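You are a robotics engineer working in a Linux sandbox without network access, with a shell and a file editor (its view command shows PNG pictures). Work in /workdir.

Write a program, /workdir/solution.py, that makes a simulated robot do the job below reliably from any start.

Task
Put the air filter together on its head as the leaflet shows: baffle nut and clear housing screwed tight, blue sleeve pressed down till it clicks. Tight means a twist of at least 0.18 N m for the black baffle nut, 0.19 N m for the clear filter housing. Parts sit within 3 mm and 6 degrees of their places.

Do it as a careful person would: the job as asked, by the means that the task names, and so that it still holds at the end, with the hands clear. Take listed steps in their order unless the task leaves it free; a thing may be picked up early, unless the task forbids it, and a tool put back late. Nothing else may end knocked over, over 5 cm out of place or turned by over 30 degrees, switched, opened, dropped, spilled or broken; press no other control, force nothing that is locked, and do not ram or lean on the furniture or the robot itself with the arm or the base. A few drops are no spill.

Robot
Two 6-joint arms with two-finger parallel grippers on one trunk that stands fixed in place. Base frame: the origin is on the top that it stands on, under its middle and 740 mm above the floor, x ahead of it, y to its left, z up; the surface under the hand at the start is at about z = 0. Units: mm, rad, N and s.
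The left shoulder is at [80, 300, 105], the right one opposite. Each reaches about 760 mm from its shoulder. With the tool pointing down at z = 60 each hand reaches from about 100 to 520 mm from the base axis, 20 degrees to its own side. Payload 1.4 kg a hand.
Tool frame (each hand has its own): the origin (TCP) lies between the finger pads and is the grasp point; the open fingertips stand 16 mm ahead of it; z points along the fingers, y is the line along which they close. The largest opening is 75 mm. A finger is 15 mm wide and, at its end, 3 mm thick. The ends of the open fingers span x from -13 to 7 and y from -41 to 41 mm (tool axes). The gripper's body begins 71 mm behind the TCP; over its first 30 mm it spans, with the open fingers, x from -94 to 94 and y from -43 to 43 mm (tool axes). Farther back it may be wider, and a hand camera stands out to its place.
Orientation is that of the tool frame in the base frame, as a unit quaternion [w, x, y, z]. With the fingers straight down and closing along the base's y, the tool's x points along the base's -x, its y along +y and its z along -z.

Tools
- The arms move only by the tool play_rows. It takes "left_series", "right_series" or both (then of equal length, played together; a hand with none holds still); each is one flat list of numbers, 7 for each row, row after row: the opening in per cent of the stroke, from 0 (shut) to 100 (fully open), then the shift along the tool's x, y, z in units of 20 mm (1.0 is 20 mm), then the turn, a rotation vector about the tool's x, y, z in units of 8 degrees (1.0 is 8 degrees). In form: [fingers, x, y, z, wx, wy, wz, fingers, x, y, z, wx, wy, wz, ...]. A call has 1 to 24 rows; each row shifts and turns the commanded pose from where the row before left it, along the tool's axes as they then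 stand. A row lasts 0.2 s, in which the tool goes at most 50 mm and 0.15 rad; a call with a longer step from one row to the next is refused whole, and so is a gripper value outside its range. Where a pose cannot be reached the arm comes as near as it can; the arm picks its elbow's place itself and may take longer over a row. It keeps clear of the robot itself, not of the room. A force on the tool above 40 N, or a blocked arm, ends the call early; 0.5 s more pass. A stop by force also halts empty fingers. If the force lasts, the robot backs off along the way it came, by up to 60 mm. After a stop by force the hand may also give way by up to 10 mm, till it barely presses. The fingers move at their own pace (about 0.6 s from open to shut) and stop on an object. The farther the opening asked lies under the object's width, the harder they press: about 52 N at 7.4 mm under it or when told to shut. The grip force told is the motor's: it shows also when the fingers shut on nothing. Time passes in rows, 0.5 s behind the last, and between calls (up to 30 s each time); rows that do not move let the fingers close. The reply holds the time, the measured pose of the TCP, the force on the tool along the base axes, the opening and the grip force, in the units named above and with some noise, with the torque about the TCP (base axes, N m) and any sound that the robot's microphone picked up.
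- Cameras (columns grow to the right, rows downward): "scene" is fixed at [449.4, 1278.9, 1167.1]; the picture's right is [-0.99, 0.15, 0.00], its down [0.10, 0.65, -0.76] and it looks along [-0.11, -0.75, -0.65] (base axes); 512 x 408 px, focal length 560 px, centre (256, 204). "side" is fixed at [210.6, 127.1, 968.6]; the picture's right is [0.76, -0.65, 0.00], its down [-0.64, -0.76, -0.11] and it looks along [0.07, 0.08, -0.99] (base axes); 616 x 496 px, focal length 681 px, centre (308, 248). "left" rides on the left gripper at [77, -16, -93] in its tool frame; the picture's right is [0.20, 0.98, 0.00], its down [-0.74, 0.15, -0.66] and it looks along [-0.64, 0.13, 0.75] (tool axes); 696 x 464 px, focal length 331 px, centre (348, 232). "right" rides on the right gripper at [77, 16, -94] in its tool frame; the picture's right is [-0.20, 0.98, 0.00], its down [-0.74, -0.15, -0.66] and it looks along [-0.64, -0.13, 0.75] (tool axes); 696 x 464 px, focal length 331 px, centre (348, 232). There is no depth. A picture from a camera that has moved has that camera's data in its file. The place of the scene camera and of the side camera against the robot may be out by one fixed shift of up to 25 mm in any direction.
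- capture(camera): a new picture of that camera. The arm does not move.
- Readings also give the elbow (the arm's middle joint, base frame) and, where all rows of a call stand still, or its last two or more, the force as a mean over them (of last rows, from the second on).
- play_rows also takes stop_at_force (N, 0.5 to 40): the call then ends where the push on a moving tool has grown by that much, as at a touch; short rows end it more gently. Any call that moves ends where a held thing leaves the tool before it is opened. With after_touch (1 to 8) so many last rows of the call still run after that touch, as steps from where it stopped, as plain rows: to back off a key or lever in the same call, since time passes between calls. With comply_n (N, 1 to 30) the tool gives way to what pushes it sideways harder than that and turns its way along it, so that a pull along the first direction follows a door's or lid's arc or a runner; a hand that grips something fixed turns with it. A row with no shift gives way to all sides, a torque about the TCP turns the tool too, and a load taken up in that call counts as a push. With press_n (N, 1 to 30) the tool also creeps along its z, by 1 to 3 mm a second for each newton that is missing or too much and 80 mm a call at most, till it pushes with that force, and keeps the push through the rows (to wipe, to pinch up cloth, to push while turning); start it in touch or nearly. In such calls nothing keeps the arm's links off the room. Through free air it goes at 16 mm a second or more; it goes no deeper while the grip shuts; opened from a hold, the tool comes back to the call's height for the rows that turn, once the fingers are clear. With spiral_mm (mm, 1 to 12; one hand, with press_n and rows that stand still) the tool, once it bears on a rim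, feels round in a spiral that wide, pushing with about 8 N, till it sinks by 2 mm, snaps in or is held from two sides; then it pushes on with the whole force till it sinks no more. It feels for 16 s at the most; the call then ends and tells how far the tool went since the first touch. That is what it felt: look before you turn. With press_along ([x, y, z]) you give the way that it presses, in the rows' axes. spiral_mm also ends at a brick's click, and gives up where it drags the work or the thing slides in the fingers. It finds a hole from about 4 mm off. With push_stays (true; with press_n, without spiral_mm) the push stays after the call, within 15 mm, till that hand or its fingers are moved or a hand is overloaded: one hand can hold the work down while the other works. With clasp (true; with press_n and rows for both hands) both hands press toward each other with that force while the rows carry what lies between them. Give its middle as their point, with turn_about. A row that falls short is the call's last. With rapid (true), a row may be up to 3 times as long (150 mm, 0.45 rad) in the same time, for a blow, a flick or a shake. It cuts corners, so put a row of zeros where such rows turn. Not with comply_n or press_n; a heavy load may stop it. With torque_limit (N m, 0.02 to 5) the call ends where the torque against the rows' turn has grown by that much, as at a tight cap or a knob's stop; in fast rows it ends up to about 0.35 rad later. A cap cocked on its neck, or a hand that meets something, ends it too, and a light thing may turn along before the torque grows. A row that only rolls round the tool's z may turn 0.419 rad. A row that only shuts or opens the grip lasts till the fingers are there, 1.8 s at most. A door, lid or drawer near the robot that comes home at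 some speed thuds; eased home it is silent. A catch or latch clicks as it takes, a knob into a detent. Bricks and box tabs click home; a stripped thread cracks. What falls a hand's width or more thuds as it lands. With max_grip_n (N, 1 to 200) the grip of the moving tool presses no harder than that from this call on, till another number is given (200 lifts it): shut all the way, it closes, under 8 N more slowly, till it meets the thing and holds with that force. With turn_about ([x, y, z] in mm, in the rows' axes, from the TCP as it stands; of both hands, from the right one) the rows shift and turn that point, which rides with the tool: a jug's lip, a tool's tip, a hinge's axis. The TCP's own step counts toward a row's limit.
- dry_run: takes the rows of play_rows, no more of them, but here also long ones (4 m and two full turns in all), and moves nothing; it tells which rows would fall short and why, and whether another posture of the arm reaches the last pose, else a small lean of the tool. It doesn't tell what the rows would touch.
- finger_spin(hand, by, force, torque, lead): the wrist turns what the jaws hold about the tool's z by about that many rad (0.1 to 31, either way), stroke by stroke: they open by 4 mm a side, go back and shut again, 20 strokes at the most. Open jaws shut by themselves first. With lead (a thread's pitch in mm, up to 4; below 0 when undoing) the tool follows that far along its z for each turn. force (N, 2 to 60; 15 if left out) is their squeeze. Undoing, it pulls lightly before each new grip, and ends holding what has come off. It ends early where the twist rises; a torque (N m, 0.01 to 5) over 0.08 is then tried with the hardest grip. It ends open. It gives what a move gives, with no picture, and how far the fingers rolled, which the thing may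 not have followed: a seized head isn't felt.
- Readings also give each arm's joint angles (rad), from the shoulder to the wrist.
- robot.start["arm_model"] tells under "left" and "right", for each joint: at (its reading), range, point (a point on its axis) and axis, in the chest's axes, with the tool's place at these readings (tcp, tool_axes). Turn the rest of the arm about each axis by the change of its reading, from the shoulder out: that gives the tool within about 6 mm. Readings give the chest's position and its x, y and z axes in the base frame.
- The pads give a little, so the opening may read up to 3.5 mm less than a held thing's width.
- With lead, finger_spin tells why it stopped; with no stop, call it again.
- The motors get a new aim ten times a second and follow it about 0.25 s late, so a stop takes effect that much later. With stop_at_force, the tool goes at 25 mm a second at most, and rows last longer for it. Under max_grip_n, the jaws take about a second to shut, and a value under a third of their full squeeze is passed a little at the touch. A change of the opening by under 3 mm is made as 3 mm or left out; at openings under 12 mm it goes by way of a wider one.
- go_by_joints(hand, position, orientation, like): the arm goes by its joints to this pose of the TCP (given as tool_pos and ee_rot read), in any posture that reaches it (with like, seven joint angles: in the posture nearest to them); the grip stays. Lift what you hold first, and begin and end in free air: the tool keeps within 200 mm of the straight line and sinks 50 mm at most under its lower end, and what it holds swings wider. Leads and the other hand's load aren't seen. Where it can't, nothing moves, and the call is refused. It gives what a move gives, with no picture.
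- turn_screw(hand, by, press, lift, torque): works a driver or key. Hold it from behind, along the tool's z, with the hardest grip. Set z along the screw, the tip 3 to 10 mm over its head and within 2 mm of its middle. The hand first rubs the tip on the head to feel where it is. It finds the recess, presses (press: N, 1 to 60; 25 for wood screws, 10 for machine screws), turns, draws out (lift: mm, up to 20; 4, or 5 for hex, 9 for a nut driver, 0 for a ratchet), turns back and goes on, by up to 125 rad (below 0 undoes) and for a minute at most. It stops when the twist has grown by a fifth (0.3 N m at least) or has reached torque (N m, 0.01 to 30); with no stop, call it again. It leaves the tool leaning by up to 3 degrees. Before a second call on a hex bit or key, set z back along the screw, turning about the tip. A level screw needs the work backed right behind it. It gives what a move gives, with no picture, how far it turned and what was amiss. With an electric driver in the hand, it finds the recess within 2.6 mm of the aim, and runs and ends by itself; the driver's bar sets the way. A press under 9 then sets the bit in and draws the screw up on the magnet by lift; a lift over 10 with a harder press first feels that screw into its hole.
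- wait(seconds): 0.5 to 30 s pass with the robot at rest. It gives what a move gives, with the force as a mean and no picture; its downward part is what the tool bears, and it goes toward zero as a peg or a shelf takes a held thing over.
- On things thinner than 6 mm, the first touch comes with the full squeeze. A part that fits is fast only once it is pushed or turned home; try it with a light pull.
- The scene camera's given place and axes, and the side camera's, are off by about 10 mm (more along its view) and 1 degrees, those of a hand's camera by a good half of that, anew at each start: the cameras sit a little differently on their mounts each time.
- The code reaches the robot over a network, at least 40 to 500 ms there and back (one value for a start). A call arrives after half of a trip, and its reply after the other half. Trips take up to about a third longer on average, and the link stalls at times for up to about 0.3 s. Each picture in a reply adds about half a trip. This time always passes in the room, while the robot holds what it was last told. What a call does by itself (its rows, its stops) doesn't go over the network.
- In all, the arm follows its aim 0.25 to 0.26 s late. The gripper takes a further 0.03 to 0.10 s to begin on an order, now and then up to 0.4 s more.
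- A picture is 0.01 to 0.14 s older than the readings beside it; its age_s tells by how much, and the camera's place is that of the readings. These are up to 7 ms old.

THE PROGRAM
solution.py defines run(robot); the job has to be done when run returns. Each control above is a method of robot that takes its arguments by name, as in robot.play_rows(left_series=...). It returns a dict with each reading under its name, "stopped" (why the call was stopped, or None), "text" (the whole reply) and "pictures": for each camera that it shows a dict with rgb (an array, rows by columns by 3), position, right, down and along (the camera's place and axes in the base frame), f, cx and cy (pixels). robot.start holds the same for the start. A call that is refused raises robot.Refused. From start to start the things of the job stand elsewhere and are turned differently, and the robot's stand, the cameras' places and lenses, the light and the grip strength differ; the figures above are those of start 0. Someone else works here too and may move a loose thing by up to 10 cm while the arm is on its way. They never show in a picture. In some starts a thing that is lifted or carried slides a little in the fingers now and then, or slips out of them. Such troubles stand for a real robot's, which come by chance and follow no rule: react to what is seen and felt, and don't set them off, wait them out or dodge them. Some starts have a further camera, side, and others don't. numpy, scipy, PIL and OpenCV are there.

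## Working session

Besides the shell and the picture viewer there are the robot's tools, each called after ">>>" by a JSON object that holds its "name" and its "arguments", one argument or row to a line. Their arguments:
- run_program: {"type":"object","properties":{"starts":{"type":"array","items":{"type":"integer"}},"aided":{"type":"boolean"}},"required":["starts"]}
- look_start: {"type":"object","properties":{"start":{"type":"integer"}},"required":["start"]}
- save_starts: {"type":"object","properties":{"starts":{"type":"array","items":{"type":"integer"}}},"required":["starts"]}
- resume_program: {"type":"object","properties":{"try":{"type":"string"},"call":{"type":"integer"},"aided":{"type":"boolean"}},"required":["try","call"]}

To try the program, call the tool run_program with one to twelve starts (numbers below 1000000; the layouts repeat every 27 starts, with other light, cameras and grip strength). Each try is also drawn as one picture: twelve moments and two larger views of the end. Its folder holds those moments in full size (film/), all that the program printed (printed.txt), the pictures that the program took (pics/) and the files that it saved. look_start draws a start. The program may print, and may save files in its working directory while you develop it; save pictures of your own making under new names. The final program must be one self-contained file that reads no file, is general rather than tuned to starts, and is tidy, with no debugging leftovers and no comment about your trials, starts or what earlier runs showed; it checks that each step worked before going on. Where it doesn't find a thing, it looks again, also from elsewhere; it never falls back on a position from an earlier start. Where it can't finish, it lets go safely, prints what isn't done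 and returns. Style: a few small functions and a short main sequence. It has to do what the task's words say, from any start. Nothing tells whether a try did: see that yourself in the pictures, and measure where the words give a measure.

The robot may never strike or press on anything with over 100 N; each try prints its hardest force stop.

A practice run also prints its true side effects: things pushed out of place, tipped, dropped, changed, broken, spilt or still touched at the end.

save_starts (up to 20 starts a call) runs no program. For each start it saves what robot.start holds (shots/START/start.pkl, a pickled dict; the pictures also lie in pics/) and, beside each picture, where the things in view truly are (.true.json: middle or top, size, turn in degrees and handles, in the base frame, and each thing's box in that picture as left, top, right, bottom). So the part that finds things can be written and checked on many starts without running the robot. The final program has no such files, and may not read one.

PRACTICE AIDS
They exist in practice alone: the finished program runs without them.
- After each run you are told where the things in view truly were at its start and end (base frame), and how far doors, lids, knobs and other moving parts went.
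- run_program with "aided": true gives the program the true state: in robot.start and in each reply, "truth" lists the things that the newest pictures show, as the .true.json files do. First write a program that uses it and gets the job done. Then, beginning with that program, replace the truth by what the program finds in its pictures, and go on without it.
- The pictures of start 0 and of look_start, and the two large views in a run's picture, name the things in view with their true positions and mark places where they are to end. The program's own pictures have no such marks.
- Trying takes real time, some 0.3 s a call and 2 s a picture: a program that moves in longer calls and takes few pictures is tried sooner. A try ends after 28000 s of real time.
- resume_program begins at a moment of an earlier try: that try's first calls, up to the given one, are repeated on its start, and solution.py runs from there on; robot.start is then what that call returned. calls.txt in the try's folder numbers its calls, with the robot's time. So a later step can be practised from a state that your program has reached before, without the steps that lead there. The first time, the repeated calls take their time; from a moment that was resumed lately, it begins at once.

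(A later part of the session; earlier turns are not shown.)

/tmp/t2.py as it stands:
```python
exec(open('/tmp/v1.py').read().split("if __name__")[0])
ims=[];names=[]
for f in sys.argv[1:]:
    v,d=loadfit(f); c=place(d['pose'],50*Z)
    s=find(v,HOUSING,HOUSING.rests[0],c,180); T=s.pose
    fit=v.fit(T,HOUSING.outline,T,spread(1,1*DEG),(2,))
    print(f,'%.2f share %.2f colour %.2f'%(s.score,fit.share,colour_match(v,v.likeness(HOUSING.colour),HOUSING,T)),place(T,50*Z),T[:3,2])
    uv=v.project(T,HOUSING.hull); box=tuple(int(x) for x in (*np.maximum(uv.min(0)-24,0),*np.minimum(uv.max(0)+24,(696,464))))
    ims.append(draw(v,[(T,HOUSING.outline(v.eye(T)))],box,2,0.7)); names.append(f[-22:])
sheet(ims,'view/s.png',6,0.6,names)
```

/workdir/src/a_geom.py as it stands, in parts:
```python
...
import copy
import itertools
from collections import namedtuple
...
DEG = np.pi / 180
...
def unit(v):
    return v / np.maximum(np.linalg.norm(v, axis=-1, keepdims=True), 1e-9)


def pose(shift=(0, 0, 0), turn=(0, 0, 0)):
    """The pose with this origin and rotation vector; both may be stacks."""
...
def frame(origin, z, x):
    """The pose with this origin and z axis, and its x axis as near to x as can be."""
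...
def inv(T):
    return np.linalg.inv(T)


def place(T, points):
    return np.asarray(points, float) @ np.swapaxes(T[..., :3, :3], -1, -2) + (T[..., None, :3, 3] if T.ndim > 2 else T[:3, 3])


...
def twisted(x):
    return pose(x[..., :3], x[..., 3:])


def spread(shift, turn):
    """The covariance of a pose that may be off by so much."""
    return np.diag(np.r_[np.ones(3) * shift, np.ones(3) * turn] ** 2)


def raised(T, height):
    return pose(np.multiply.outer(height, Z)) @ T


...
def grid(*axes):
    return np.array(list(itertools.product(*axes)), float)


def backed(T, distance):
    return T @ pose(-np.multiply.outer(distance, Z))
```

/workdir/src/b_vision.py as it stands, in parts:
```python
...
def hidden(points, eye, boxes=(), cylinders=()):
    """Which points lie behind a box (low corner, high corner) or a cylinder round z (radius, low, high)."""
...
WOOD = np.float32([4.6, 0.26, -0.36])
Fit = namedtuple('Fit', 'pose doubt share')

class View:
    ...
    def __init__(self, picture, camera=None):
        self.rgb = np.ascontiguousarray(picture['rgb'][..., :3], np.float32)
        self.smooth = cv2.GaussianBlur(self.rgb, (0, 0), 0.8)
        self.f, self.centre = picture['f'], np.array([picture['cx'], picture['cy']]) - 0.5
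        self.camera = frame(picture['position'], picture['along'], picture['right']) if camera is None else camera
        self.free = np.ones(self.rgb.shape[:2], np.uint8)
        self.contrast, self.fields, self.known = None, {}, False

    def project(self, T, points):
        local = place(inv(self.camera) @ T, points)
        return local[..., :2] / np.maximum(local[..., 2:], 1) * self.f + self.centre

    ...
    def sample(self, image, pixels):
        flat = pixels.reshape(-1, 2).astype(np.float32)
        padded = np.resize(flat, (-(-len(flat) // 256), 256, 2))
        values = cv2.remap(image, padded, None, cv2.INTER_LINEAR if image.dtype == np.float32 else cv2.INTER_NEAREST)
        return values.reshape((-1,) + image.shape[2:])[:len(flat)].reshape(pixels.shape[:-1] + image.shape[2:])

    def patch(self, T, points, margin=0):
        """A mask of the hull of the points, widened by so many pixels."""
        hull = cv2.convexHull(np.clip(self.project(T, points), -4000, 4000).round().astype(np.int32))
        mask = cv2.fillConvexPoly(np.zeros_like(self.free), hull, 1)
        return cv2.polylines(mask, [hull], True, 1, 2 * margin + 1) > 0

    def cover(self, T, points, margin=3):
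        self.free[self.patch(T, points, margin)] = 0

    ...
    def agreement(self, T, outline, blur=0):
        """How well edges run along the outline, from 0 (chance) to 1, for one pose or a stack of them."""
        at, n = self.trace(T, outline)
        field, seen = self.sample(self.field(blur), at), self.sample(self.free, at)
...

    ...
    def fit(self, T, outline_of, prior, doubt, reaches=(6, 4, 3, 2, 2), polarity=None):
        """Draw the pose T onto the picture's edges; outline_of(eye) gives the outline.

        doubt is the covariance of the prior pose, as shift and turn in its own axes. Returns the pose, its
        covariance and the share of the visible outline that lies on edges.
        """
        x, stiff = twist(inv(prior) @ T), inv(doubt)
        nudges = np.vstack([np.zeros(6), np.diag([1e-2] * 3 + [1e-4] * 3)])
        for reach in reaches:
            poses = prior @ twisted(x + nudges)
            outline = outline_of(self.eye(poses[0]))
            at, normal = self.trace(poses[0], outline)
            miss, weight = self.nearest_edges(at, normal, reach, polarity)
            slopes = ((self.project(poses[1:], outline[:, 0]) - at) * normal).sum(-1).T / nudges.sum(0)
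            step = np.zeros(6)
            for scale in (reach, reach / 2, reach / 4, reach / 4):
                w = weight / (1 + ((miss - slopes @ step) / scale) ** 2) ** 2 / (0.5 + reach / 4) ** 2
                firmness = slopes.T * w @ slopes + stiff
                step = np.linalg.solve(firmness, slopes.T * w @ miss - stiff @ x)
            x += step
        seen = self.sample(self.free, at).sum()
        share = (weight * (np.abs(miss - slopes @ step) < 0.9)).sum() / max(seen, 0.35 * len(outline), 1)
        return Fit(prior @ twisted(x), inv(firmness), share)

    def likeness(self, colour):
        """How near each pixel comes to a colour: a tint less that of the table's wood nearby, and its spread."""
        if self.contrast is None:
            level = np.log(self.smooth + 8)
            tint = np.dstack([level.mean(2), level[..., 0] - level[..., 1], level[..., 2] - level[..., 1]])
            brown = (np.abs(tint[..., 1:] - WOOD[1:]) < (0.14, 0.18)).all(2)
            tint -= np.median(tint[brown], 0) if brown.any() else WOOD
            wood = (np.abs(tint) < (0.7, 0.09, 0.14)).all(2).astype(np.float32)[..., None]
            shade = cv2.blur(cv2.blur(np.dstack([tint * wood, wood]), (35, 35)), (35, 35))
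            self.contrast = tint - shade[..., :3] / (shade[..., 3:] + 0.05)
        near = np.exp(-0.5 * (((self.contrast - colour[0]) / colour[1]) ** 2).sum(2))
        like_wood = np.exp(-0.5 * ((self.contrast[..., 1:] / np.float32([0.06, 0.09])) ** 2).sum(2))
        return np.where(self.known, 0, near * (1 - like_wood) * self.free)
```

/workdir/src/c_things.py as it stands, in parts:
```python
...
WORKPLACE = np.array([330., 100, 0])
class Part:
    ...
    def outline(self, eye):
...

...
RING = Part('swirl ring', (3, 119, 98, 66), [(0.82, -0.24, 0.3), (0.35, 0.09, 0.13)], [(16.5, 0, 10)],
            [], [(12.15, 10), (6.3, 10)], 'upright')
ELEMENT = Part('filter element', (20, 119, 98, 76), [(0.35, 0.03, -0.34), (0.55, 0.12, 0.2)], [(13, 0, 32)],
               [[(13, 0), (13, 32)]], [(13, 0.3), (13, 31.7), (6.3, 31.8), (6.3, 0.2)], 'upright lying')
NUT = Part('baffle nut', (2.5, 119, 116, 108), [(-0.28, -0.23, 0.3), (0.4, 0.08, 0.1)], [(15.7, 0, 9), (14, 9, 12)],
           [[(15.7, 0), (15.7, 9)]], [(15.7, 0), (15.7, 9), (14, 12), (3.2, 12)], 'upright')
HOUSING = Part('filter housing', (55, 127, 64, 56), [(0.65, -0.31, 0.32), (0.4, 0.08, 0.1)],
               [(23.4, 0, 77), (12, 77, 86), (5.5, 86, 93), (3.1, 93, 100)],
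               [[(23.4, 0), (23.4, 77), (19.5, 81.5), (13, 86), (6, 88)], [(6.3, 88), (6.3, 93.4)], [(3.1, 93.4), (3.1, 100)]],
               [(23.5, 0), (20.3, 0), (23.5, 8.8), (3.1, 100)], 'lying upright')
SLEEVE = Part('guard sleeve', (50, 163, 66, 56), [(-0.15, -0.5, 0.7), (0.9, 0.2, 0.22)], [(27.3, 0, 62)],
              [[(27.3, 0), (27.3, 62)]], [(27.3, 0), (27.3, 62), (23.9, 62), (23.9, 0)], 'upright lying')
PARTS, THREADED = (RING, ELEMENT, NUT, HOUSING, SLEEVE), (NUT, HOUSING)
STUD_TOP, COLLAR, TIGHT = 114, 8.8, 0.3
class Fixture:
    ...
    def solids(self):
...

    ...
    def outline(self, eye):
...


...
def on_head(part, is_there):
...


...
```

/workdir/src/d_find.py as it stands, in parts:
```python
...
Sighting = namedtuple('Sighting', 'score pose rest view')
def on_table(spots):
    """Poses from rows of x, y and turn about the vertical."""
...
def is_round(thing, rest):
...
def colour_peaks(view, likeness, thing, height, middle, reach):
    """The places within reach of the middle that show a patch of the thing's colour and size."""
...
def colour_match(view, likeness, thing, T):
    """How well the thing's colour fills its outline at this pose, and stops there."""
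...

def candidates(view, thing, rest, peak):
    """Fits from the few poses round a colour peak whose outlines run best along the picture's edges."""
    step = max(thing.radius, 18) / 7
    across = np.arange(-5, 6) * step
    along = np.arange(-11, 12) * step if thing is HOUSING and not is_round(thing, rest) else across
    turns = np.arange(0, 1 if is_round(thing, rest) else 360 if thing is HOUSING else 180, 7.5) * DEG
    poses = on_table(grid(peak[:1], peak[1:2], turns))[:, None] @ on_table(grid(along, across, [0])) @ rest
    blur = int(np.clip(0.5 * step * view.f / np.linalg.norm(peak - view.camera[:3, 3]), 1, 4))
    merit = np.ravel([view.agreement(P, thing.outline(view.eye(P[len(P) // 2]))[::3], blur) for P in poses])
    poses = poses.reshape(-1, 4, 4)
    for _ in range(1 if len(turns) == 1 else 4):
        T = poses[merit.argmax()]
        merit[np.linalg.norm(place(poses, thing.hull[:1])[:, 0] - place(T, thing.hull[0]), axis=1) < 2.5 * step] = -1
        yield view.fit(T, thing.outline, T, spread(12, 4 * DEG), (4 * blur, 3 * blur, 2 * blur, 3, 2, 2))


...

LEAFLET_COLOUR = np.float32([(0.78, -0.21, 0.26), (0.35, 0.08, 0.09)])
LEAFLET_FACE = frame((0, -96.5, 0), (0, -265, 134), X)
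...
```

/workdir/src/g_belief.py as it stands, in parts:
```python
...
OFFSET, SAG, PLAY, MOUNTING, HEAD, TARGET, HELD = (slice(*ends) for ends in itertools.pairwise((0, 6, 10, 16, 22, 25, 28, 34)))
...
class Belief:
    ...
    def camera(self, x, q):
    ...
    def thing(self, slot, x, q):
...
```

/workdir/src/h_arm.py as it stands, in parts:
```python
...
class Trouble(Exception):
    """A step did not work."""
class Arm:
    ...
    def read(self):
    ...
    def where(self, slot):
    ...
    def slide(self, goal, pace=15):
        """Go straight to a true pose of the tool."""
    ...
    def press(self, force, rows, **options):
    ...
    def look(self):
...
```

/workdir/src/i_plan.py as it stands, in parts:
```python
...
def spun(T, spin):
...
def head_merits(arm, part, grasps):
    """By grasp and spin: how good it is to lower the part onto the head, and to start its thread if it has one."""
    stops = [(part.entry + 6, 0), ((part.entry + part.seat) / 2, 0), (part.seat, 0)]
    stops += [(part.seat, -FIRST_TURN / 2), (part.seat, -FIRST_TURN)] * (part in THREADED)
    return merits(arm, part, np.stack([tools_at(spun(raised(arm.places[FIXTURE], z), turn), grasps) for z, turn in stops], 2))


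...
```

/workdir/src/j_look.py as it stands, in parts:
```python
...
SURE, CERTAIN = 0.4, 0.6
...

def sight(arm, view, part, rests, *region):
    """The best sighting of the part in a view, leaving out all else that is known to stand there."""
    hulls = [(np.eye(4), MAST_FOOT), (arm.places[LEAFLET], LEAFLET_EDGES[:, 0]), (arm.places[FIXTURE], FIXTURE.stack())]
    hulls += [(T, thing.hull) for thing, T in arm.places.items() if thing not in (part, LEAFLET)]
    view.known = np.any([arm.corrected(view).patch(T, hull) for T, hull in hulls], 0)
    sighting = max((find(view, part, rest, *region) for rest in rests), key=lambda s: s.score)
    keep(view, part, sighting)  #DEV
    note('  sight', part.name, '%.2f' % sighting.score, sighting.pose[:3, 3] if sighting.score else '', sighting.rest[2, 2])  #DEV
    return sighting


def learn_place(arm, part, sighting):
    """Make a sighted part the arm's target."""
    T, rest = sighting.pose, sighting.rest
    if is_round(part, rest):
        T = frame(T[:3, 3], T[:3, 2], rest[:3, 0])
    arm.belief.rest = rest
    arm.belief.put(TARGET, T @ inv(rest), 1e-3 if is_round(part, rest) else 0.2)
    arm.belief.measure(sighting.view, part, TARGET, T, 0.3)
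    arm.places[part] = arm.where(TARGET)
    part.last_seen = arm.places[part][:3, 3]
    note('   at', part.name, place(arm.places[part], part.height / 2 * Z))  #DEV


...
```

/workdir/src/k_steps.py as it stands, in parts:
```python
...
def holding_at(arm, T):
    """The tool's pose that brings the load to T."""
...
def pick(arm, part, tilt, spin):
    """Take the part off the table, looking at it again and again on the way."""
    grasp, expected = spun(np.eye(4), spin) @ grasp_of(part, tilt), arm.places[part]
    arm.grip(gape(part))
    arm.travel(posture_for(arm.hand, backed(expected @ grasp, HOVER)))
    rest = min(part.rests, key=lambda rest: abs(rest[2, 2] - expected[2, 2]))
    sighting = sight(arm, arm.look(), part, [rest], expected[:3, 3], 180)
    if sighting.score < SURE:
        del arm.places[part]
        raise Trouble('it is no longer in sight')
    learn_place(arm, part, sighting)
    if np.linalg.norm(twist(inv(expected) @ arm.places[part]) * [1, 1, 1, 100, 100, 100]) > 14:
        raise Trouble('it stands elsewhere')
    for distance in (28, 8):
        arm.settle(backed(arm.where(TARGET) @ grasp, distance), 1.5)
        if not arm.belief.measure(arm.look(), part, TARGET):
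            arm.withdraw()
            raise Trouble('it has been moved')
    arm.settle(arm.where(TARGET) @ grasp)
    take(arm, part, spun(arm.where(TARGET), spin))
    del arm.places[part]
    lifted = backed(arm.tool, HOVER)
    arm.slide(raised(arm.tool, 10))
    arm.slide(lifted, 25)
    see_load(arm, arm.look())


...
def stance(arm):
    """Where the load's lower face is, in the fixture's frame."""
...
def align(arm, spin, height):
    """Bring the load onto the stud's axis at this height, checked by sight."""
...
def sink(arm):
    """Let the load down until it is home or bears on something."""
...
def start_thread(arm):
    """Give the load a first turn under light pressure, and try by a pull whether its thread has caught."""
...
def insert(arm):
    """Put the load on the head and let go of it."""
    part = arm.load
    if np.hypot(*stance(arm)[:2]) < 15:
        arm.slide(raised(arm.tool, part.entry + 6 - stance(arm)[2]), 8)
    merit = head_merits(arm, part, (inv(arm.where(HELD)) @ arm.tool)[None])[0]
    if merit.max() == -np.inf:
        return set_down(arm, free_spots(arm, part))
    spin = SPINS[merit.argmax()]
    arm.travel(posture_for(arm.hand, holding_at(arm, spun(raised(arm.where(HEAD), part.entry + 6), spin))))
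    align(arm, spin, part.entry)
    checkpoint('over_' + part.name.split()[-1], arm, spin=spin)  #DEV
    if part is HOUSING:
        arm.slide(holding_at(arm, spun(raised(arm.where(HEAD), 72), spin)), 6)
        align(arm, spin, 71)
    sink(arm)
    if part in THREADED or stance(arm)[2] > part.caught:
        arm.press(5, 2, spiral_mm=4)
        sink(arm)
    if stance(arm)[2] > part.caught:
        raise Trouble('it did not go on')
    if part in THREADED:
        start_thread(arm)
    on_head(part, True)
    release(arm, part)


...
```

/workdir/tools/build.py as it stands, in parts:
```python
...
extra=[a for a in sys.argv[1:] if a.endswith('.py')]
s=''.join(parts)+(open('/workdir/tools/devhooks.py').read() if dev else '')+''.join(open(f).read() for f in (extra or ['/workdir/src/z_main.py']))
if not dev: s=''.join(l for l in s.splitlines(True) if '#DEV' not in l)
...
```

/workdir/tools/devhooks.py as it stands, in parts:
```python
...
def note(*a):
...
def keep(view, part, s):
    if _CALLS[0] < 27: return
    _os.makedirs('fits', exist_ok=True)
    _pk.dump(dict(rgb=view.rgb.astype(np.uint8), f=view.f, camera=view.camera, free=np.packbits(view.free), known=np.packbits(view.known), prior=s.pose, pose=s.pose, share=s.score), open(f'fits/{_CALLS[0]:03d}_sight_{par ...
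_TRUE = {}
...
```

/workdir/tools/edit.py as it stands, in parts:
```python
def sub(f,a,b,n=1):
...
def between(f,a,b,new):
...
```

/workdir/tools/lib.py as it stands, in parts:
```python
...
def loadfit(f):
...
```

View /workdir/view/s.png

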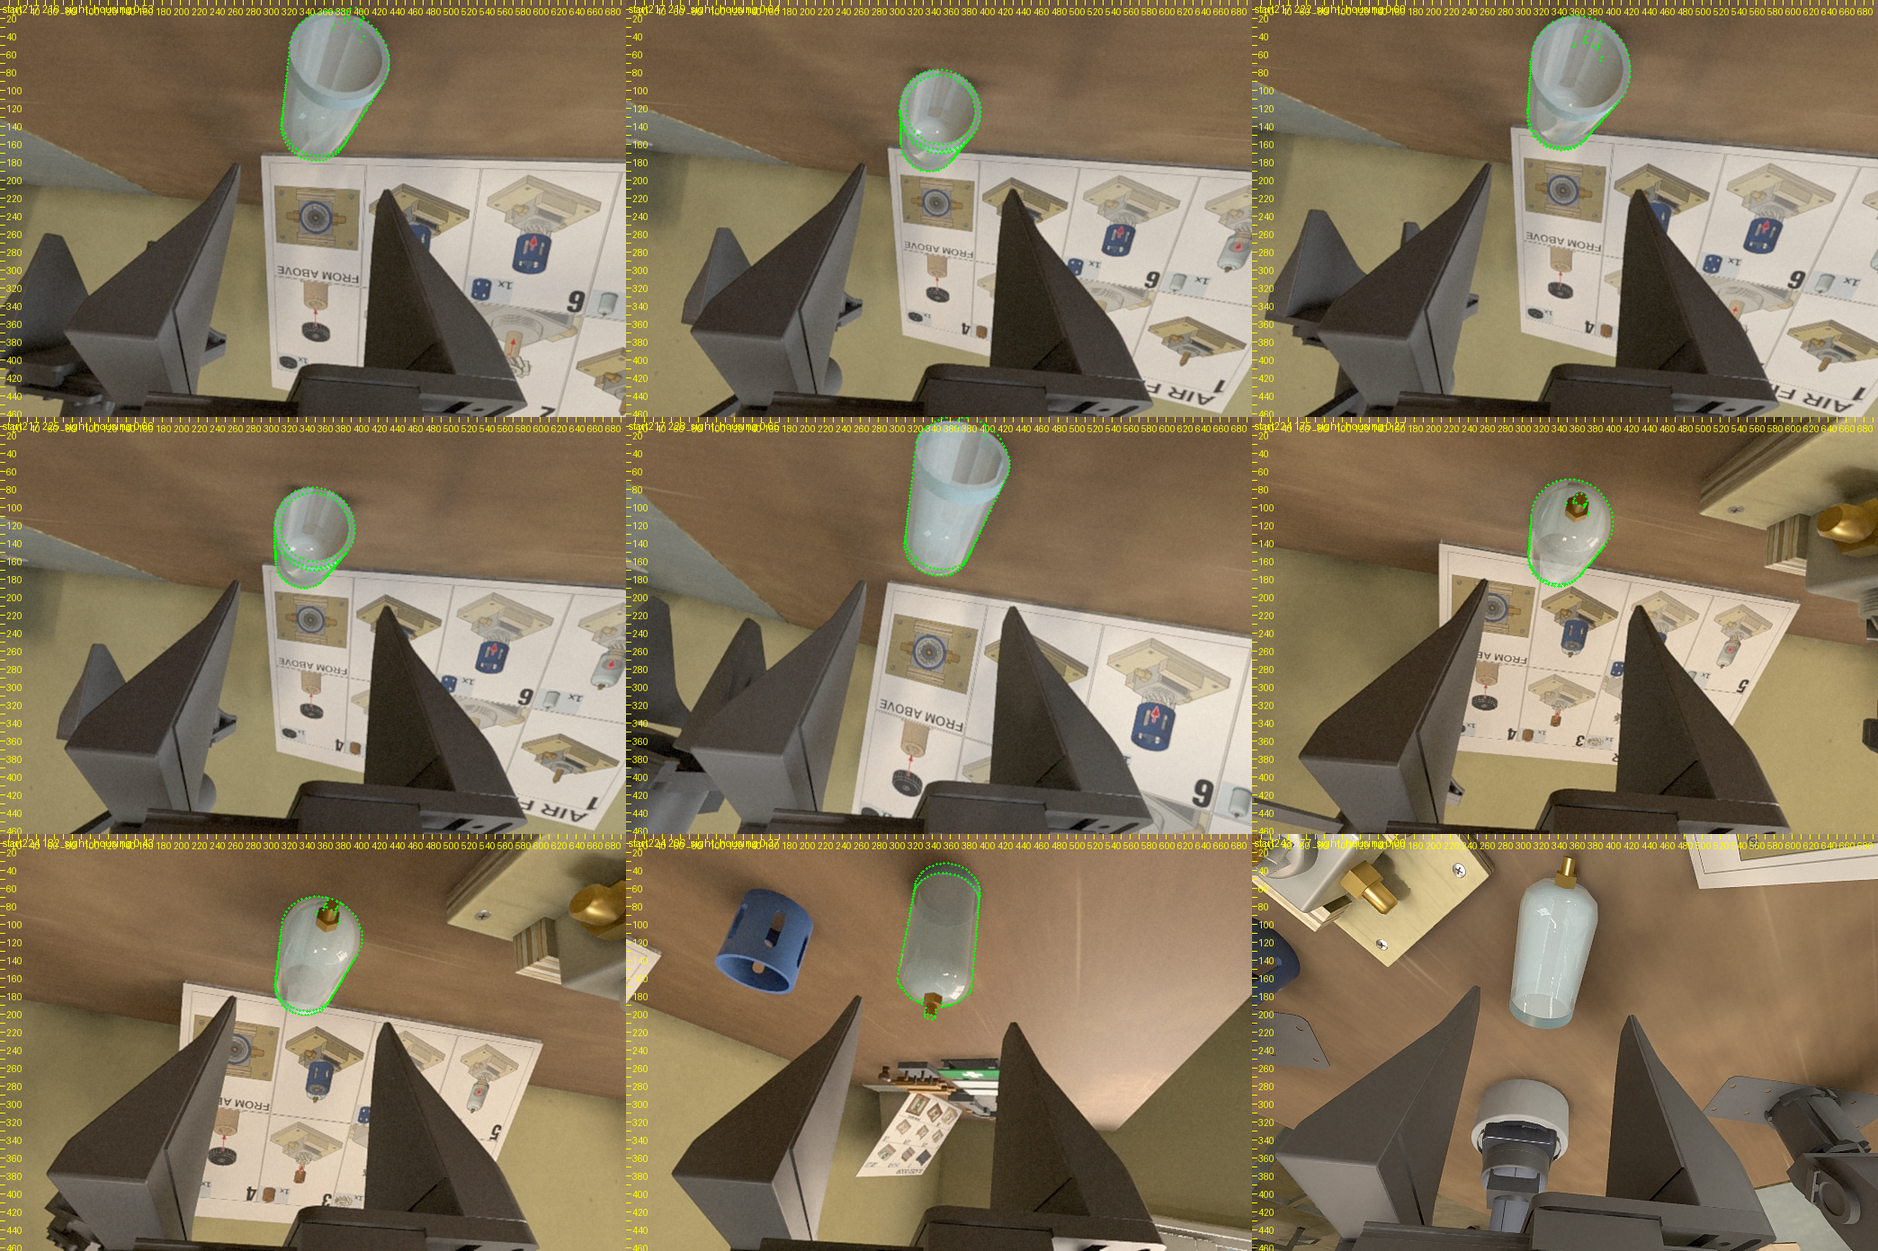

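```bash
cd /workdir; cat > /tmp/t3.py <<'E'
exec(open('/workdir/tools/lib.py').read())
rows=[]
for f in sorted(glob.glob('runs/02[01]_*/fits/*housing.pkl')):
    v,d=loadfit(f); T=d['pose']
    if T is None or d['share']<0.55: continue
    v.likeness(HOUSING.colour)
    eye=v.eye(T); pts=np.array([(0,0,z) for z in (89,91,93,95,97.)]); pts=pts+unit(eye*[1,1,0])*np.array([6.5,6.5,6.5,3.3,3.3])[:,None]
    vis=~hidden(pts,eye,cylinders=HOUSING.solids[:2]); uv=v.project(T,pts); vis&=v.sample(v.free,uv)>0
    b=np.array([(0,0,z) for z in (20,30,40,50,60.)]); ub=v.project(T,b); ok=v.sample(v.free,ub)>0
    if vis.sum()>=3: rows.append((f[5:],v.sample(v.contrast,uv[vis]).mean(0),v.sample(v.contrast,uv[vis])[:,2].min(),np.median(v.sample(v.contrast,ub[ok]),0) if ok.any() else 0*Z,np.linalg.norm(eye)))
for r in rows[::4]: print(r[0][:14],r[0][-22:-12],r[1],'%.2f'%r[2],r[3],int(r[4]))
v,d=loadfit(sorted(glob.glob('runs/021_start243/fits/*sight_housing.pkl'))[0]); k=np.unpackbits(d['known'])[:464*696].reshape(464,696); print(k.mean(), k[100,330])
E
python3 /tmp/t3.py
```

```text
020_start216/f ts/025_007 [ 0.51 -0.07 -0.22] -0.30 [ 0.77 -0.32  0.3 ] 453
020_start216/f ts/203_062 [ 0.22 -0.01 -0.41] -0.68 [ 0.71 -0.36  0.34] 140
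020_start216/f ts/212_066 [-1.07  0.18 -0.23] -0.37 [ 1.1 -0.3  0.3] 132
020_start216/f ts/217_072 [-1.45  0.18 -0.37] -0.52 [ 0.45 -0.27  0.27] 131
020_start220/f ts/025_007 [ 0.33 -0.07 -0.29] -0.40 [ 0.71 -0.34  0.31] 458
020_start220/f ts/209_063 [ 0.72 -0.16 -0.28] -0.32 [ 0.72 -0.37  0.34] 149
020_start220/f ts/222_068 [-1.62  0.22 -0.47] -0.61 [ 0.33 -0.21  0.35] 140
020_start220/f ts/228_074 [-1.68  0.26 -0.49] -0.59 [ 0.11 -0.11  0.27] 140
020_start224/f ts/025_007 [ 0.62 -0.11 -0.24] -0.35 [ 1.01 -0.34  0.36] 578
020_start224/f ts/257_071 [ 0.12  0.01 -0.58] -0.81 [ 0.79 -0.28  0.3 ] 280
020_start224/f ts/325_085 [ 0.24 -0.14 -0.17] -0.94 [ 0.77 -0.33  0.35] 219
020_start224/f ts/351_095 [ 0.63 -0.31  0.34] 0.33 [ 0.79 -0.33  0.35] 218
020_start228/f ts/302_075 [ 0.52 -0.07 -0.29] -0.47 [ 0.92 -0.36  0.31] 201
020_start228/f ts/316_079 [-0.28 -0.02 -0.49] -0.74 [ 0.79 -0.36  0.32] 116
020_start228/f ts/322_084 [ 0.    0.14 -0.19] -0.30 [ 0.24 -0.18  0.29] 116
020_start228/f ts/376_093 [-0.83  0.2  -0.91] -1.15 [-0.03 -0.24  0.21] 244
020_start231/f ts/199_054 [-0.31 -0.   -0.47] -0.77 [ 0.72 -0.35  0.33] 137
020_start231/f ts/206_058 [-0.63  0.15 -0.27] -0.68 [ 0.38 -0.19  0.35] 128
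020_start231/f ts/211_064 [-0.73  0.16 -0.33] -0.76 [ 0.27 -0.14  0.33] 128
020_start231/f ts/265_073 [-0.91  0.25 -1.06] -1.31 [ 0.01 -0.22  0.21] 243
021_start217/f /222_sight [ 0.62 -0.28  0.31] 0.30 [ 0.82 -0.31  0.34] 223
021_start217/f /231_sight [ 0.51 -0.25  0.29] 0.27 [ 0.78 -0.3   0.34] 255
021_start217/f ts/244_077 [ 0.66 -0.3   0.34] 0.33 [ 0.67 -0.3   0.34] 183
021_start217/f ts/283_082 [ 0.39  0.04 -0.53] -0.61 [ 0.78 -0.34  0.3 ] 286
021_start217/f ts/290_084 [-0.39  0.04 -0.75] -0.92 [ 0.76 -0.37  0.37] 144
021_start217/f ts/299_088 [ 0.97  0.06 -0.06] -0.49 [ 1.59 -0.24  0.36] 118
021_start217/f ts/307_094 [ 0.95  0.05 -0.07] -0.50 [ 1.58 -0.24  0.35] 118
021_start217/f ts/385_116 [-0.67  0.21 -0.82] -1.01 [ 0.15 -0.19  0.19] 241
021_start224/f ts/182_055 [-0.17  0.15 -0.56] -0.73 [ 0.68 -0.21  0.35] 247
021_start224/f ts/230_064 [-0.77  0.16 -0.81] -0.99 [-0.14 -0.29  0.23] 305
021_start224/f ts/238_067 [-0.86  0.19 -0.99] -1.11 [ 0.14 -0.27  0.22] 173
021_start224/f ts/247_071 [-0.8   0.14 -0.82] -0.93 [ 0.38 -0.31  0.29] 165
021_start224/f ts/253_077 [-0.76  0.19 -0.84] -0.98 [ 0.29 -0.29  0.3 ] 165
021_start228/f /183_sight [ 0.78 -0.34  0.31] 0.30 [ 0.98 -0.33  0.38] 215
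021_start228/f /232_sight [ 0.69 -0.06 -0.37] -0.43 [ 0.81 -0.35  0.32] 191
021_start228/f ts/240_072 [ 0.11 -0.02 -0.56] -0.81 [ 0.78 -0.36  0.34] 121
021_start228/f ts/247_076 [-0.22  0.1  -0.12] -0.44 [ 0.26 -0.18  0.3 ] 113
021_start228/f ts/251_082 [-0.19  0.13 -0.18] -0.43 [ 0.12 -0.13  0.3 ] 113
021_start228/f ts/259_088 [-0.16  0.11 -0.12] -0.42 [ 0.13 -0.13  0.3 ] 113
021_start228/f ts/317_097 [-0.79  0.19 -0.82] -0.99 [-0.02 -0.26  0.23] 243
021_start243/f ts/184_056 [ 0.54 -0.03 -0.35] -0.42 [ 0.69 -0.33  0.33] 199
021_start243/f ts/196_059 [ 0.31 -0.18  0.12] -0.30 [ 0.67 -0.35  0.33] 114
021_start243/f ts/205_063 [ 0.44 -0.15 -0.11] -0.47 [ 0.67 -0.36  0.34] 217
021_start243/f ts/219_066 [-0.97  0.1  -0.35] -0.56 [ 0.7  -0.37  0.35] 135
021_start243/f ts/224_071 [-1.47  0.23 -0.22] -0.33 [ 0.43 -0.22  0.33] 134
021_start243/f ts/230_077 [-1.67  0.28  0.02] -0.01 [ 0.1  -0.14  0.29] 134
021_start245/f ts/181_052 [ 0.48 -0.1  -0.33] -0.57 [ 0.74 -0.35  0.35] 205
021_start245/f ts/194_055 [-0.24 -0.06 -0.27] -0.45 [ 0.73 -0.36  0.36] 123
021_start245/f ts/200_060 [-0.54  0.18 -0.27] -0.72 [ 0.37 -0.18  0.34] 123
021_start245/f ts/206_066 [-0.53  0.18 -0.31] -0.76 [ 0.2  -0.12  0.3 ] 123
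021_start247/f ts/206_060 [ 0.74 -0.19 -0.06] -0.19 [ 0.74 -0.36  0.34] 228
021_start247/f ts/222_064 [ 0.61 -0.08 -0.25] -0.36 [ 0.77 -0.36  0.34] 144
021_start247/f ts/232_070 [-1.51  0.22 -0.56] -0.74 [ 0.48 -0.23  0.32] 144
021_start247/f ts/248_078 [-0.59  0.15 -0.77] -0.85 [ 0.32 -0.31  0.32] 231
021_start248/f /176_sight [ 0.67 -0.04 -0.35] -0.46 [ 0.97 -0.33  0.3 ] 214
021_start248/f ts/188_055 [-0.64  0.01 -0.39] -0.59 [ 1.09 -0.31  0.29] 131
021_start248/f ts/192_060 [-0.18  0.13 -0.28] -0.48 [ 1.19 -0.24  0.33] 131
021_start248/f ts/198_066 [-0.16  0.06 -0.31] -0.48 [ 0.74 -0.27  0.3 ] 131
021_start249/f ts/184_056 [-0.35  0.01 -0.5 ] -0.74 [ 0.73 -0.34  0.31] 200
021_start249/f ts/197_059 [-0.72 -0.02 -0.65] -1.00 [ 0.75 -0.34  0.31] 121
021_start249/f ts/203_064 [ 0.8   0.07 -0.42] -0.57 [ 1.25 -0.24  0.15] 121
021_start249/f ts/215_071 [-0.53  0.15 -0.7 ] -0.82 [ 0.52 -0.31  0.33] 229
0.7241410275465715 1
```

```bash
cd /workdir; cat > /tmp/e.py <<'E'
exec(open('/workdir/tools/edit.py').read())
between('src/b_vision.py','''        hull = cv2.convexHull''','    def cover','''        mask, points = np.zeros_like(self.free), points[place(inv(self.camera) @ T, points)[:, 2] > 5]
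        if len(points):
            hull = cv2.convexHull(np.clip(self.project(T, points), -4000, 4000).round().astype(np.int32))
            cv2.polylines(cv2.fillConvexPoly(mask, hull, 1), [hull], True, 1, 2 * margin + 1)
        return mask > 0

''')
between('src/d_find.py','def candidates','LEAFLET_COLOUR =','''def belied(view, T):
    """Whether the housing's brass drain would be in view at this pose, at a place that is not yellow at all."""
    drain = np.outer(np.arange(89, 98, 2), Z) + 3 * unit(view.eye(T) * [1, 1, 0])
    at = view.project(T, drain[~hidden(drain, view.eye(T), cylinders=HOUSING.solids[:2])])
    blue = view.sample(view.contrast, at)[view.sample(view.free, at) > 0, 2] if len(at) else ()
    return len(blue) > 2 and min(blue) > 0.1


def best_fit(view, thing, rest, spot, turns):
    """The best fit of a thing that rests near the spot, turned about the vertical by about one of the turns."""
    step = max(thing.radius, 18) / 7
    across = np.arange(-5, 6) * step
    along = np.arange(-11, 12) * step if thing is HOUSING and not is_round(thing, rest) else across
    poses = on_table(grid(spot[:1], spot[1:2], turns))[:, None] @ on_table(grid(along, across, [0])) @ rest
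    blur = int(np.clip(0.5 * step * view.f / np.linalg.norm(spot - view.camera[:3, 3]), 1, 4))
    merit = np.ravel([view.agreement(P, thing.outline(view.eye(P[len(P) // 2]))[::3], blur) for P in poses])
    poses, fits = poses.reshape(-1, 4, 4), []
    for _ in range(min(len(turns), 4)):
        T = poses[merit.argmax()]
        merit[np.linalg.norm(place(poses, thing.hull[:1])[:, 0] - place(T, thing.hull[0]), axis=1) < 2.5 * step] = -1
        fits.append(view.fit(T, thing.outline, T, spread(12, 4 * DEG), (4 * blur, 3 * blur, 2 * blur, 3, 2, 2)))
    if thing is HOUSING:
        shifted = [backed(fit.pose, shift) for fit in fits for shift in (-COLLAR, COLLAR)]
        fits += [view.fit(T, thing.outline, T, spread(6, 4 * DEG), (4, 3, 2, 2)) for T in shifted]
        fits = [fit._replace(share=fit.share / 2) if belied(view, fit.pose) else fit for fit in fits]
    return max(fits, key=lambda fit: fit.share)


def find(view, thing, rest, middle=WORKPLACE, reach=520):
    """The best sighting of a thing that rests on the table in the given way."""
    likeness, best = view.likeness(thing.colour), Sighting(0, None, rest, view)
    turns = np.arange(0, 1 if is_round(thing, rest) else 360 if thing is HOUSING else 180, 7.5) * DEG
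    for peak in colour_peaks(view, likeness, thing, place(rest, thing.hull)[:, 2].mean(), middle, reach):
        fit = best_fit(view, thing, rest, peak, turns)
        score = fit.share * np.sqrt(colour_match(view, likeness, thing, fit.pose))
        if score > best.score:
            best = Sighting(score, fit.pose, rest, view)
    return best


def confirm(view, part, T):
    """A sighting of the part by its outline alone, close to where it is thought to rest."""
    rest = min(part.rests, key=lambda rest: abs(rest[2, 2] - T[2, 2]))
    spot = T @ inv(rest)
    turns = np.arctan2(spot[1, 0], spot[0, 0]) + np.array([0] if is_round(part, rest) else [-0.1, 0, 0.1])
    fit = best_fit(view, part, rest, spot[:3, 3], turns)
    return Sighting(fit.share * (fit.share > 0.5), fit.pose, rest, view)


''')
# contrast becomes a cached property
between('src/b_vision.py','    def likeness','\0','''    @functools.cached_property
    def contrast(self):
        """Each pixel's tint less that of the table's wood nearby."""
        level = np.log(self.smooth + 8)
        tint = np.dstack([level.mean(2), level[..., 0] - level[..., 1], level[..., 2] - level[..., 1]])
        brown = (np.abs(tint[..., 1:] - WOOD[1:]) < (0.14, 0.18)).all(2)
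        tint -= np.median(tint[brown], 0) if brown.any() else WOOD
        wood = (np.abs(tint) < (0.7, 0.09, 0.14)).all(2).astype(np.float32)[..., None]
        shade = cv2.blur(cv2.blur(np.dstack([tint * wood, wood]), (35, 35)), (35, 35))
        return tint - shade[..., :3] / (shade[..., 3:] + 0.05)

    def likeness(self, colour):
        """How near each pixel comes to a colour, given as a contrast and its spread."""
        near = np.exp(-0.5 * (((self.contrast - colour[0]) / colour[1]) ** 2).sum(2))
        like_wood = np.exp(-0.5 * ((self.contrast[..., 1:] / np.float32([0.06, 0.09])) ** 2).sum(2))
        return np.where(self.known, 0, near * (1 - like_wood) * self.free)
'''.rstrip('\n')+'\n') if False else None
s=open('/workdir/src/b_vision.py').read(); i=s.index('    def likeness')
s=s[:i]+'''    @functools.cached_property
    def contrast(self):
        """Each pixel's tint less that of the table's wood nearby."""
        level = np.log(self.smooth + 8)
        tint = np.dstack([level.mean(2), level[..., 0] - level[..., 1], level[..., 2] - level[..., 1]])
        brown = (np.abs(tint[..., 1:] - WOOD[1:]) < (0.14, 0.18)).all(2)
        tint -= np.median(tint[brown], 0) if brown.any() else WOOD
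        wood = (np.abs(tint) < (0.7, 0.09, 0.14)).all(2).astype(np.float32)[..., None]
        shade = cv2.blur(cv2.blur(np.dstack([tint * wood, wood]), (35, 35)), (35, 35))
        return tint - shade[..., :3] / (shade[..., 3:] + 0.05)

    def likeness(self, colour):
        """How near each pixel comes to a colour, given as a contrast and its spread."""
        near = np.exp(-0.5 * (((self.contrast - colour[0]) / colour[1]) ** 2).sum(2))
        like_wood = np.exp(-0.5 * ((self.contrast[..., 1:] / np.float32([0.06, 0.09])) ** 2).sum(2))
        return np.where(self.known, 0, near * (1 - like_wood) * self.free)
'''
open('/workdir/src/b_vision.py','w').write(s)
sub('src/b_vision.py',"self.contrast, self.fields, self.known = None, {}, False","self.known, self.fields = False, {}")
sub('src/a_geom.py',"import itertools","import functools\nimport itertools")
sub('src/c_things.py',"[(0.65, -0.31, 0.32), (0.4, 0.08, 0.1)]","[(0.6, -0.31, 0.32), (0.6, 0.09, 0.11)]")
between('src/k_steps.py','    rest = min(part.rests','    if sighting.score < SURE','''    there = confirm(arm.look(), part, expected)
    note('  confirm %.2f' % there.score, there.pose[:3, 3])  #DEV
    sighting = max(there, sight(arm, there.view, part, [there.rest], expected[:3, 3], 180), key=lambda s: s.score)
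''')
between('src/k_steps.py','    if part is HOUSING:\n        arm.slide','    on_head(part, True)\n    release','''    if part is HOUSING:
        arm.slide(holding_at(arm, spun(raised(arm.where(HEAD), 83), spin)), 6)
        align(arm, spin, 82)
    sink(arm)
    if part is NUT or stance(arm)[2] > part.caught:
        arm.press(5, 2, spiral_mm=4)
        sink(arm)
    if stance(arm)[2] > part.caught:
        raise Trouble('it did not go on')
    if part is NUT:
        start_thread(arm)
''')
sub('src/c_things.py',"(55, 127, 64, 56)","(55, 127, 63, 56)")
sub('src/i_plan.py',"* (part in THREADED)","* (part is NUT)")
sub('src/c_things.py',"PARTS, THREADED = (RING, ELEMENT, NUT, HOUSING, SLEEVE), (NUT, HOUSING)","PARTS = RING, ELEMENT, NUT, HOUSING, SLEEVE")
E
python3 /tmp/e.py; python3 /tmp/t2.py $(ls runs/021_start217/fits/*sight_housing.pkl | head -6) $(ls runs/021_start224/fits/*sight_housing.pkl | sed -n '1p;3p') $(ls runs/021_start228/fits/*sight_housing.pkl | head -4); grep -n THREADED src/*; python3 tools/build.py
```

```text
runs/021_start217/fits/216_sight_housing.pkl 0.55 share 0.61 colour 0.83 [ 390.02 -153.42   25.41] [ 0.96 -0.28 -0.  ]
runs/021_start217/fits/219_sight_housing.pkl 0.40 share 0.47 colour 0.70 [ 394.79 -155.39   22.37] [ 0.96 -0.26  0.05]
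runs/021_start217/fits/222_sight_housing.pkl 0.39 share 0.44 colour 0.71 [ 350.07 -142.08   23.83] [-0.96  0.28  0.01]
runs/021_start217/fits/225_sight_housing.pkl 0.59 share 0.67 colour 0.77 [ 388.19 -154.67   24.24] [ 0.96 -0.29 -0.02]
runs/021_start217/fits/228_sight_housing.pkl 0.66 share 0.65 colour 0.97 [ 367.53 -146.32   24.1 ] [-0.96  0.29  0.05]
runs/021_start217/fits/231_sight_housing.pkl 0.39 share 0.49 colour 0.61 [ 402.71 -158.02   21.37] [ 0.96 -0.27  0.03]
runs/021_start224/fits/175_sight_housing.pkl 0.44 share 0.67 colour 0.42 [260.37 -75.67  24.71] [-0.75  0.67 -0.  ]
runs/021_start224/fits/182_sight_housing.pkl 0.56 share 0.72 colour 0.62 [259.47 -75.32  25.05] [-0.75  0.66 -0.01]
runs/021_start228/fits/183_sight_housing.pkl 0.65 share 0.69 colour 0.91 [320.02  53.49  24.62] [ 0.98 -0.2  -0.  ]
runs/021_start228/fits/186_sight_housing.pkl 0.66 share 0.69 colour 0.92 [319.5   53.53  23.88] [ 0.98 -0.2  -0.03]
runs/021_start228/fits/189_sight_housing.pkl 0.66 share 0.69 colour 0.91 [319.48  53.38  23.31] [ 0.98 -0.2  -0.02]
runs/021_start228/fits/206_sight_housing.pkl 0.63 share 0.70 colour 0.82 [251.81 119.8   24.54] [ 0.96 -0.28 -0.01]
1469 lines
```

```bash
cd /workdir; cat > /tmp/e.py <<'E'
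exec(open('/workdir/tools/edit.py').read())
between('src/d_find.py','    if thing is HOUSING:\n        shifted','def find(','''    if thing is HOUSING:
        ways = [np.eye(4)] + [frame(77 * Z, -Z, X)] * (len(turns) > 3)
        others = [backed(fit.pose @ way, shift) for fit in fits for way in ways for shift in (-COLLAR, 0, COLLAR)]
        fits += [view.fit(T, thing.outline, T, spread(6, 4 * DEG), (5, 3, 2, 2)) for T in others]
        fits = [fit._replace(share=fit.share / 2) if belied(view, fit.pose) else fit for fit in fits]
    return max(fits, key=lambda fit: (fit.share - 0.3) * fit.samples)


''')
sub('src/d_find.py',"range(min(len(turns), 4))","range(min(len(turns), 3))")
sub('src/b_vision.py',"'pose doubt share'","'pose doubt share samples'")
sub('src/b_vision.py','''        seen = self.sample(self.free, at).sum()
        share = (weight * (np.abs(miss - slopes @ step) < 0.9)).sum() / max(seen, 0.35 * len(outline), 1)
        return Fit(prior @ twisted(x), inv(firmness), share)''','''        seen = max(self.sample(self.free, at).sum(), 0.35 * len(outline), 1)
        return Fit(prior @ twisted(x), inv(firmness), (weight * (np.abs(miss - slopes @ step) < 0.9)).sum() / seen, seen)''')
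sub('src/b_vision.py','''Returns the pose, its
        covariance and the share of the visible outline that lies on edges.''','''Returns the pose, its
        covariance, the share of the visible outline that lies on edges and the number of its samples.''')
between('src/k_steps.py','    there = confirm','    learn_place(arm, part, sighting)','''    sighting = confirm(arm.look(), part, expected)
    note('  confirm %.2f' % sighting.score, sighting.pose[:3, 3]); keep(sighting.view, part, sighting)  #DEV
    if sighting.score < 0.5:
        del arm.places[part]
        raise Trouble('it is no longer in its place')
''')
sub('src/d_find.py',"Sighting(fit.share * (fit.share > 0.5), fit.pose, rest, view)","Sighting(fit.share, fit.pose, rest, view)")
sub('tools/devhooks.py',"known=np.packbits(view.known)","known=np.packbits(view.known | (view.free > 9))")
between('src/j_look.py','def sight(','    hulls = [','''def sight(arm, view, part, rests):
    """The best sighting of the part in a view, leaving out all else that is known to stand there."""
''')
sub('src/j_look.py',"find(view, part, rest, *region)","find(view, part, rest)")
E
python3 /tmp/e.py; python3 /tmp/t2.py $(ls runs/021_start217/fits/*sight_housing.pkl | head -6) $(ls runs/021_start224/fits/*sight_housing.pkl | sed -n '1p;3p') $(ls runs/021_start228/fits/*sight_housing.pkl | head -4) runs/020_start228/fits/{241,244,247,249,252,302}_*housing.pkl runs/020_start224/fits/{194,215,222,255,262,269}_*housing.pkl; python3 tools/build.py
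```

```text
runs/021_start217/fits/216_sight_housing.pkl 0.53 share 0.56 colour 0.84 [ 391.19 -153.77   23.45] [ 0.96 -0.28 -0.02]
runs/021_start217/fits/219_sight_housing.pkl 0.58 share 0.66 colour 0.76 [ 390.16 -153.67   25.13] [ 0.96 -0.28 -0.02]
runs/021_start217/fits/222_sight_housing.pkl 0.56 share 0.62 colour 0.79 [ 389.52 -153.69   22.39] [ 0.96 -0.28 -0.03]
runs/021_start217/fits/225_sight_housing.pkl 0.60 share 0.68 colour 0.77 [ 388.16 -154.66   24.25] [ 0.96 -0.29 -0.02]
runs/021_start217/fits/228_sight_housing.pkl 0.62 share 0.64 colour 0.93 [ 390.39 -153.23   22.79] [ 0.96 -0.28 -0.02]
runs/021_start217/fits/231_sight_housing.pkl 0.60 share 0.68 colour 0.76 [ 389.77 -153.79   25.11] [ 0.96 -0.28 -0.02]
runs/021_start224/fits/175_sight_housing.pkl 0.44 share 0.67 colour 0.42 [260.37 -75.67  24.71] [-0.75  0.67 -0.  ]
runs/021_start224/fits/182_sight_housing.pkl 0.56 share 0.71 colour 0.61 [259.45 -75.3   25.07] [-0.75  0.66 -0.01]
runs/021_start228/fits/183_sight_housing.pkl 0.65 share 0.69 colour 0.91 [320.02  53.49  24.62] [ 0.98 -0.2  -0.  ]
runs/021_start228/fits/186_sight_housing.pkl 0.66 share 0.69 colour 0.92 [319.5   53.53  23.88] [ 0.98 -0.2  -0.03]
runs/021_start228/fits/189_sight_housing.pkl 0.66 share 0.69 colour 0.91 [319.48  53.38  23.31] [ 0.98 -0.2  -0.02]
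runs/021_start228/fits/206_sight_housing.pkl 0.64 share 0.69 colour 0.82 [251.78 119.78  24.6 ] [ 0.96 -0.28 -0.01]
runs/020_start228/fits/241_063_housing.pkl 0.64 share 0.66 colour 0.92 [320.78  54.07  22.76] [ 0.98 -0.19 -0.02]
runs/020_start228/fits/244_064_housing.pkl 0.60 share 0.63 colour 0.89 [316.92  54.91  19.6 ] [ 0.97 -0.16 -0.16]
runs/020_start228/fits/247_065_housing.pkl 0.67 share 0.70 colour 0.92 [319.76  54.72  23.66] [ 0.98 -0.18 -0.03]
runs/020_start228/fits/249_066_housing.pkl 0.54 share 0.57 colour 0.89 [320.5   53.74  24.28] [ 0.98 -0.19 -0.01]
runs/020_start228/fits/252_067_housing.pkl 0.58 share 0.64 colour 0.84 [320.2   53.66  23.62] [ 0.98 -0.2  -0.  ]
runs/020_start228/fits/302_075_housing.pkl 0.66 share 0.70 colour 0.86 [413.17 439.81  22.57] [-0.39  0.92  0.01]
runs/020_start224/fits/194_061_housing.pkl 0.61 share 0.80 colour 0.58 [259.74 -75.31  23.89] [-0.75  0.66 -0.01]
runs/020_start224/fits/215_064_housing.pkl 0.64 share 0.83 colour 0.59 [259.45 -74.94  24.13] [-0.75  0.67 -0.01]
runs/020_start224/fits/222_067_housing.pkl 0.68 share 0.84 colour 0.66 [259.64 -74.76  24.34] [-0.75  0.67 -0.01]
runs/020_start224/fits/255_070_housing.pkl 0.71 share 0.80 colour 0.78 [259.85 -74.97  24.03] [-0.75  0.67 -0.01]
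runs/020_start224/fits/262_073_housing.pkl 0.76 share 0.85 colour 0.81 [259.23 -74.38  24.09] [-0.75  0.66 -0.02]
runs/020_start224/fits/269_076_housing.pkl 0.77 share 0.82 colour 0.87 [259.96 -75.33  23.47] [-0.75  0.66 -0.01]
1468 lines
```

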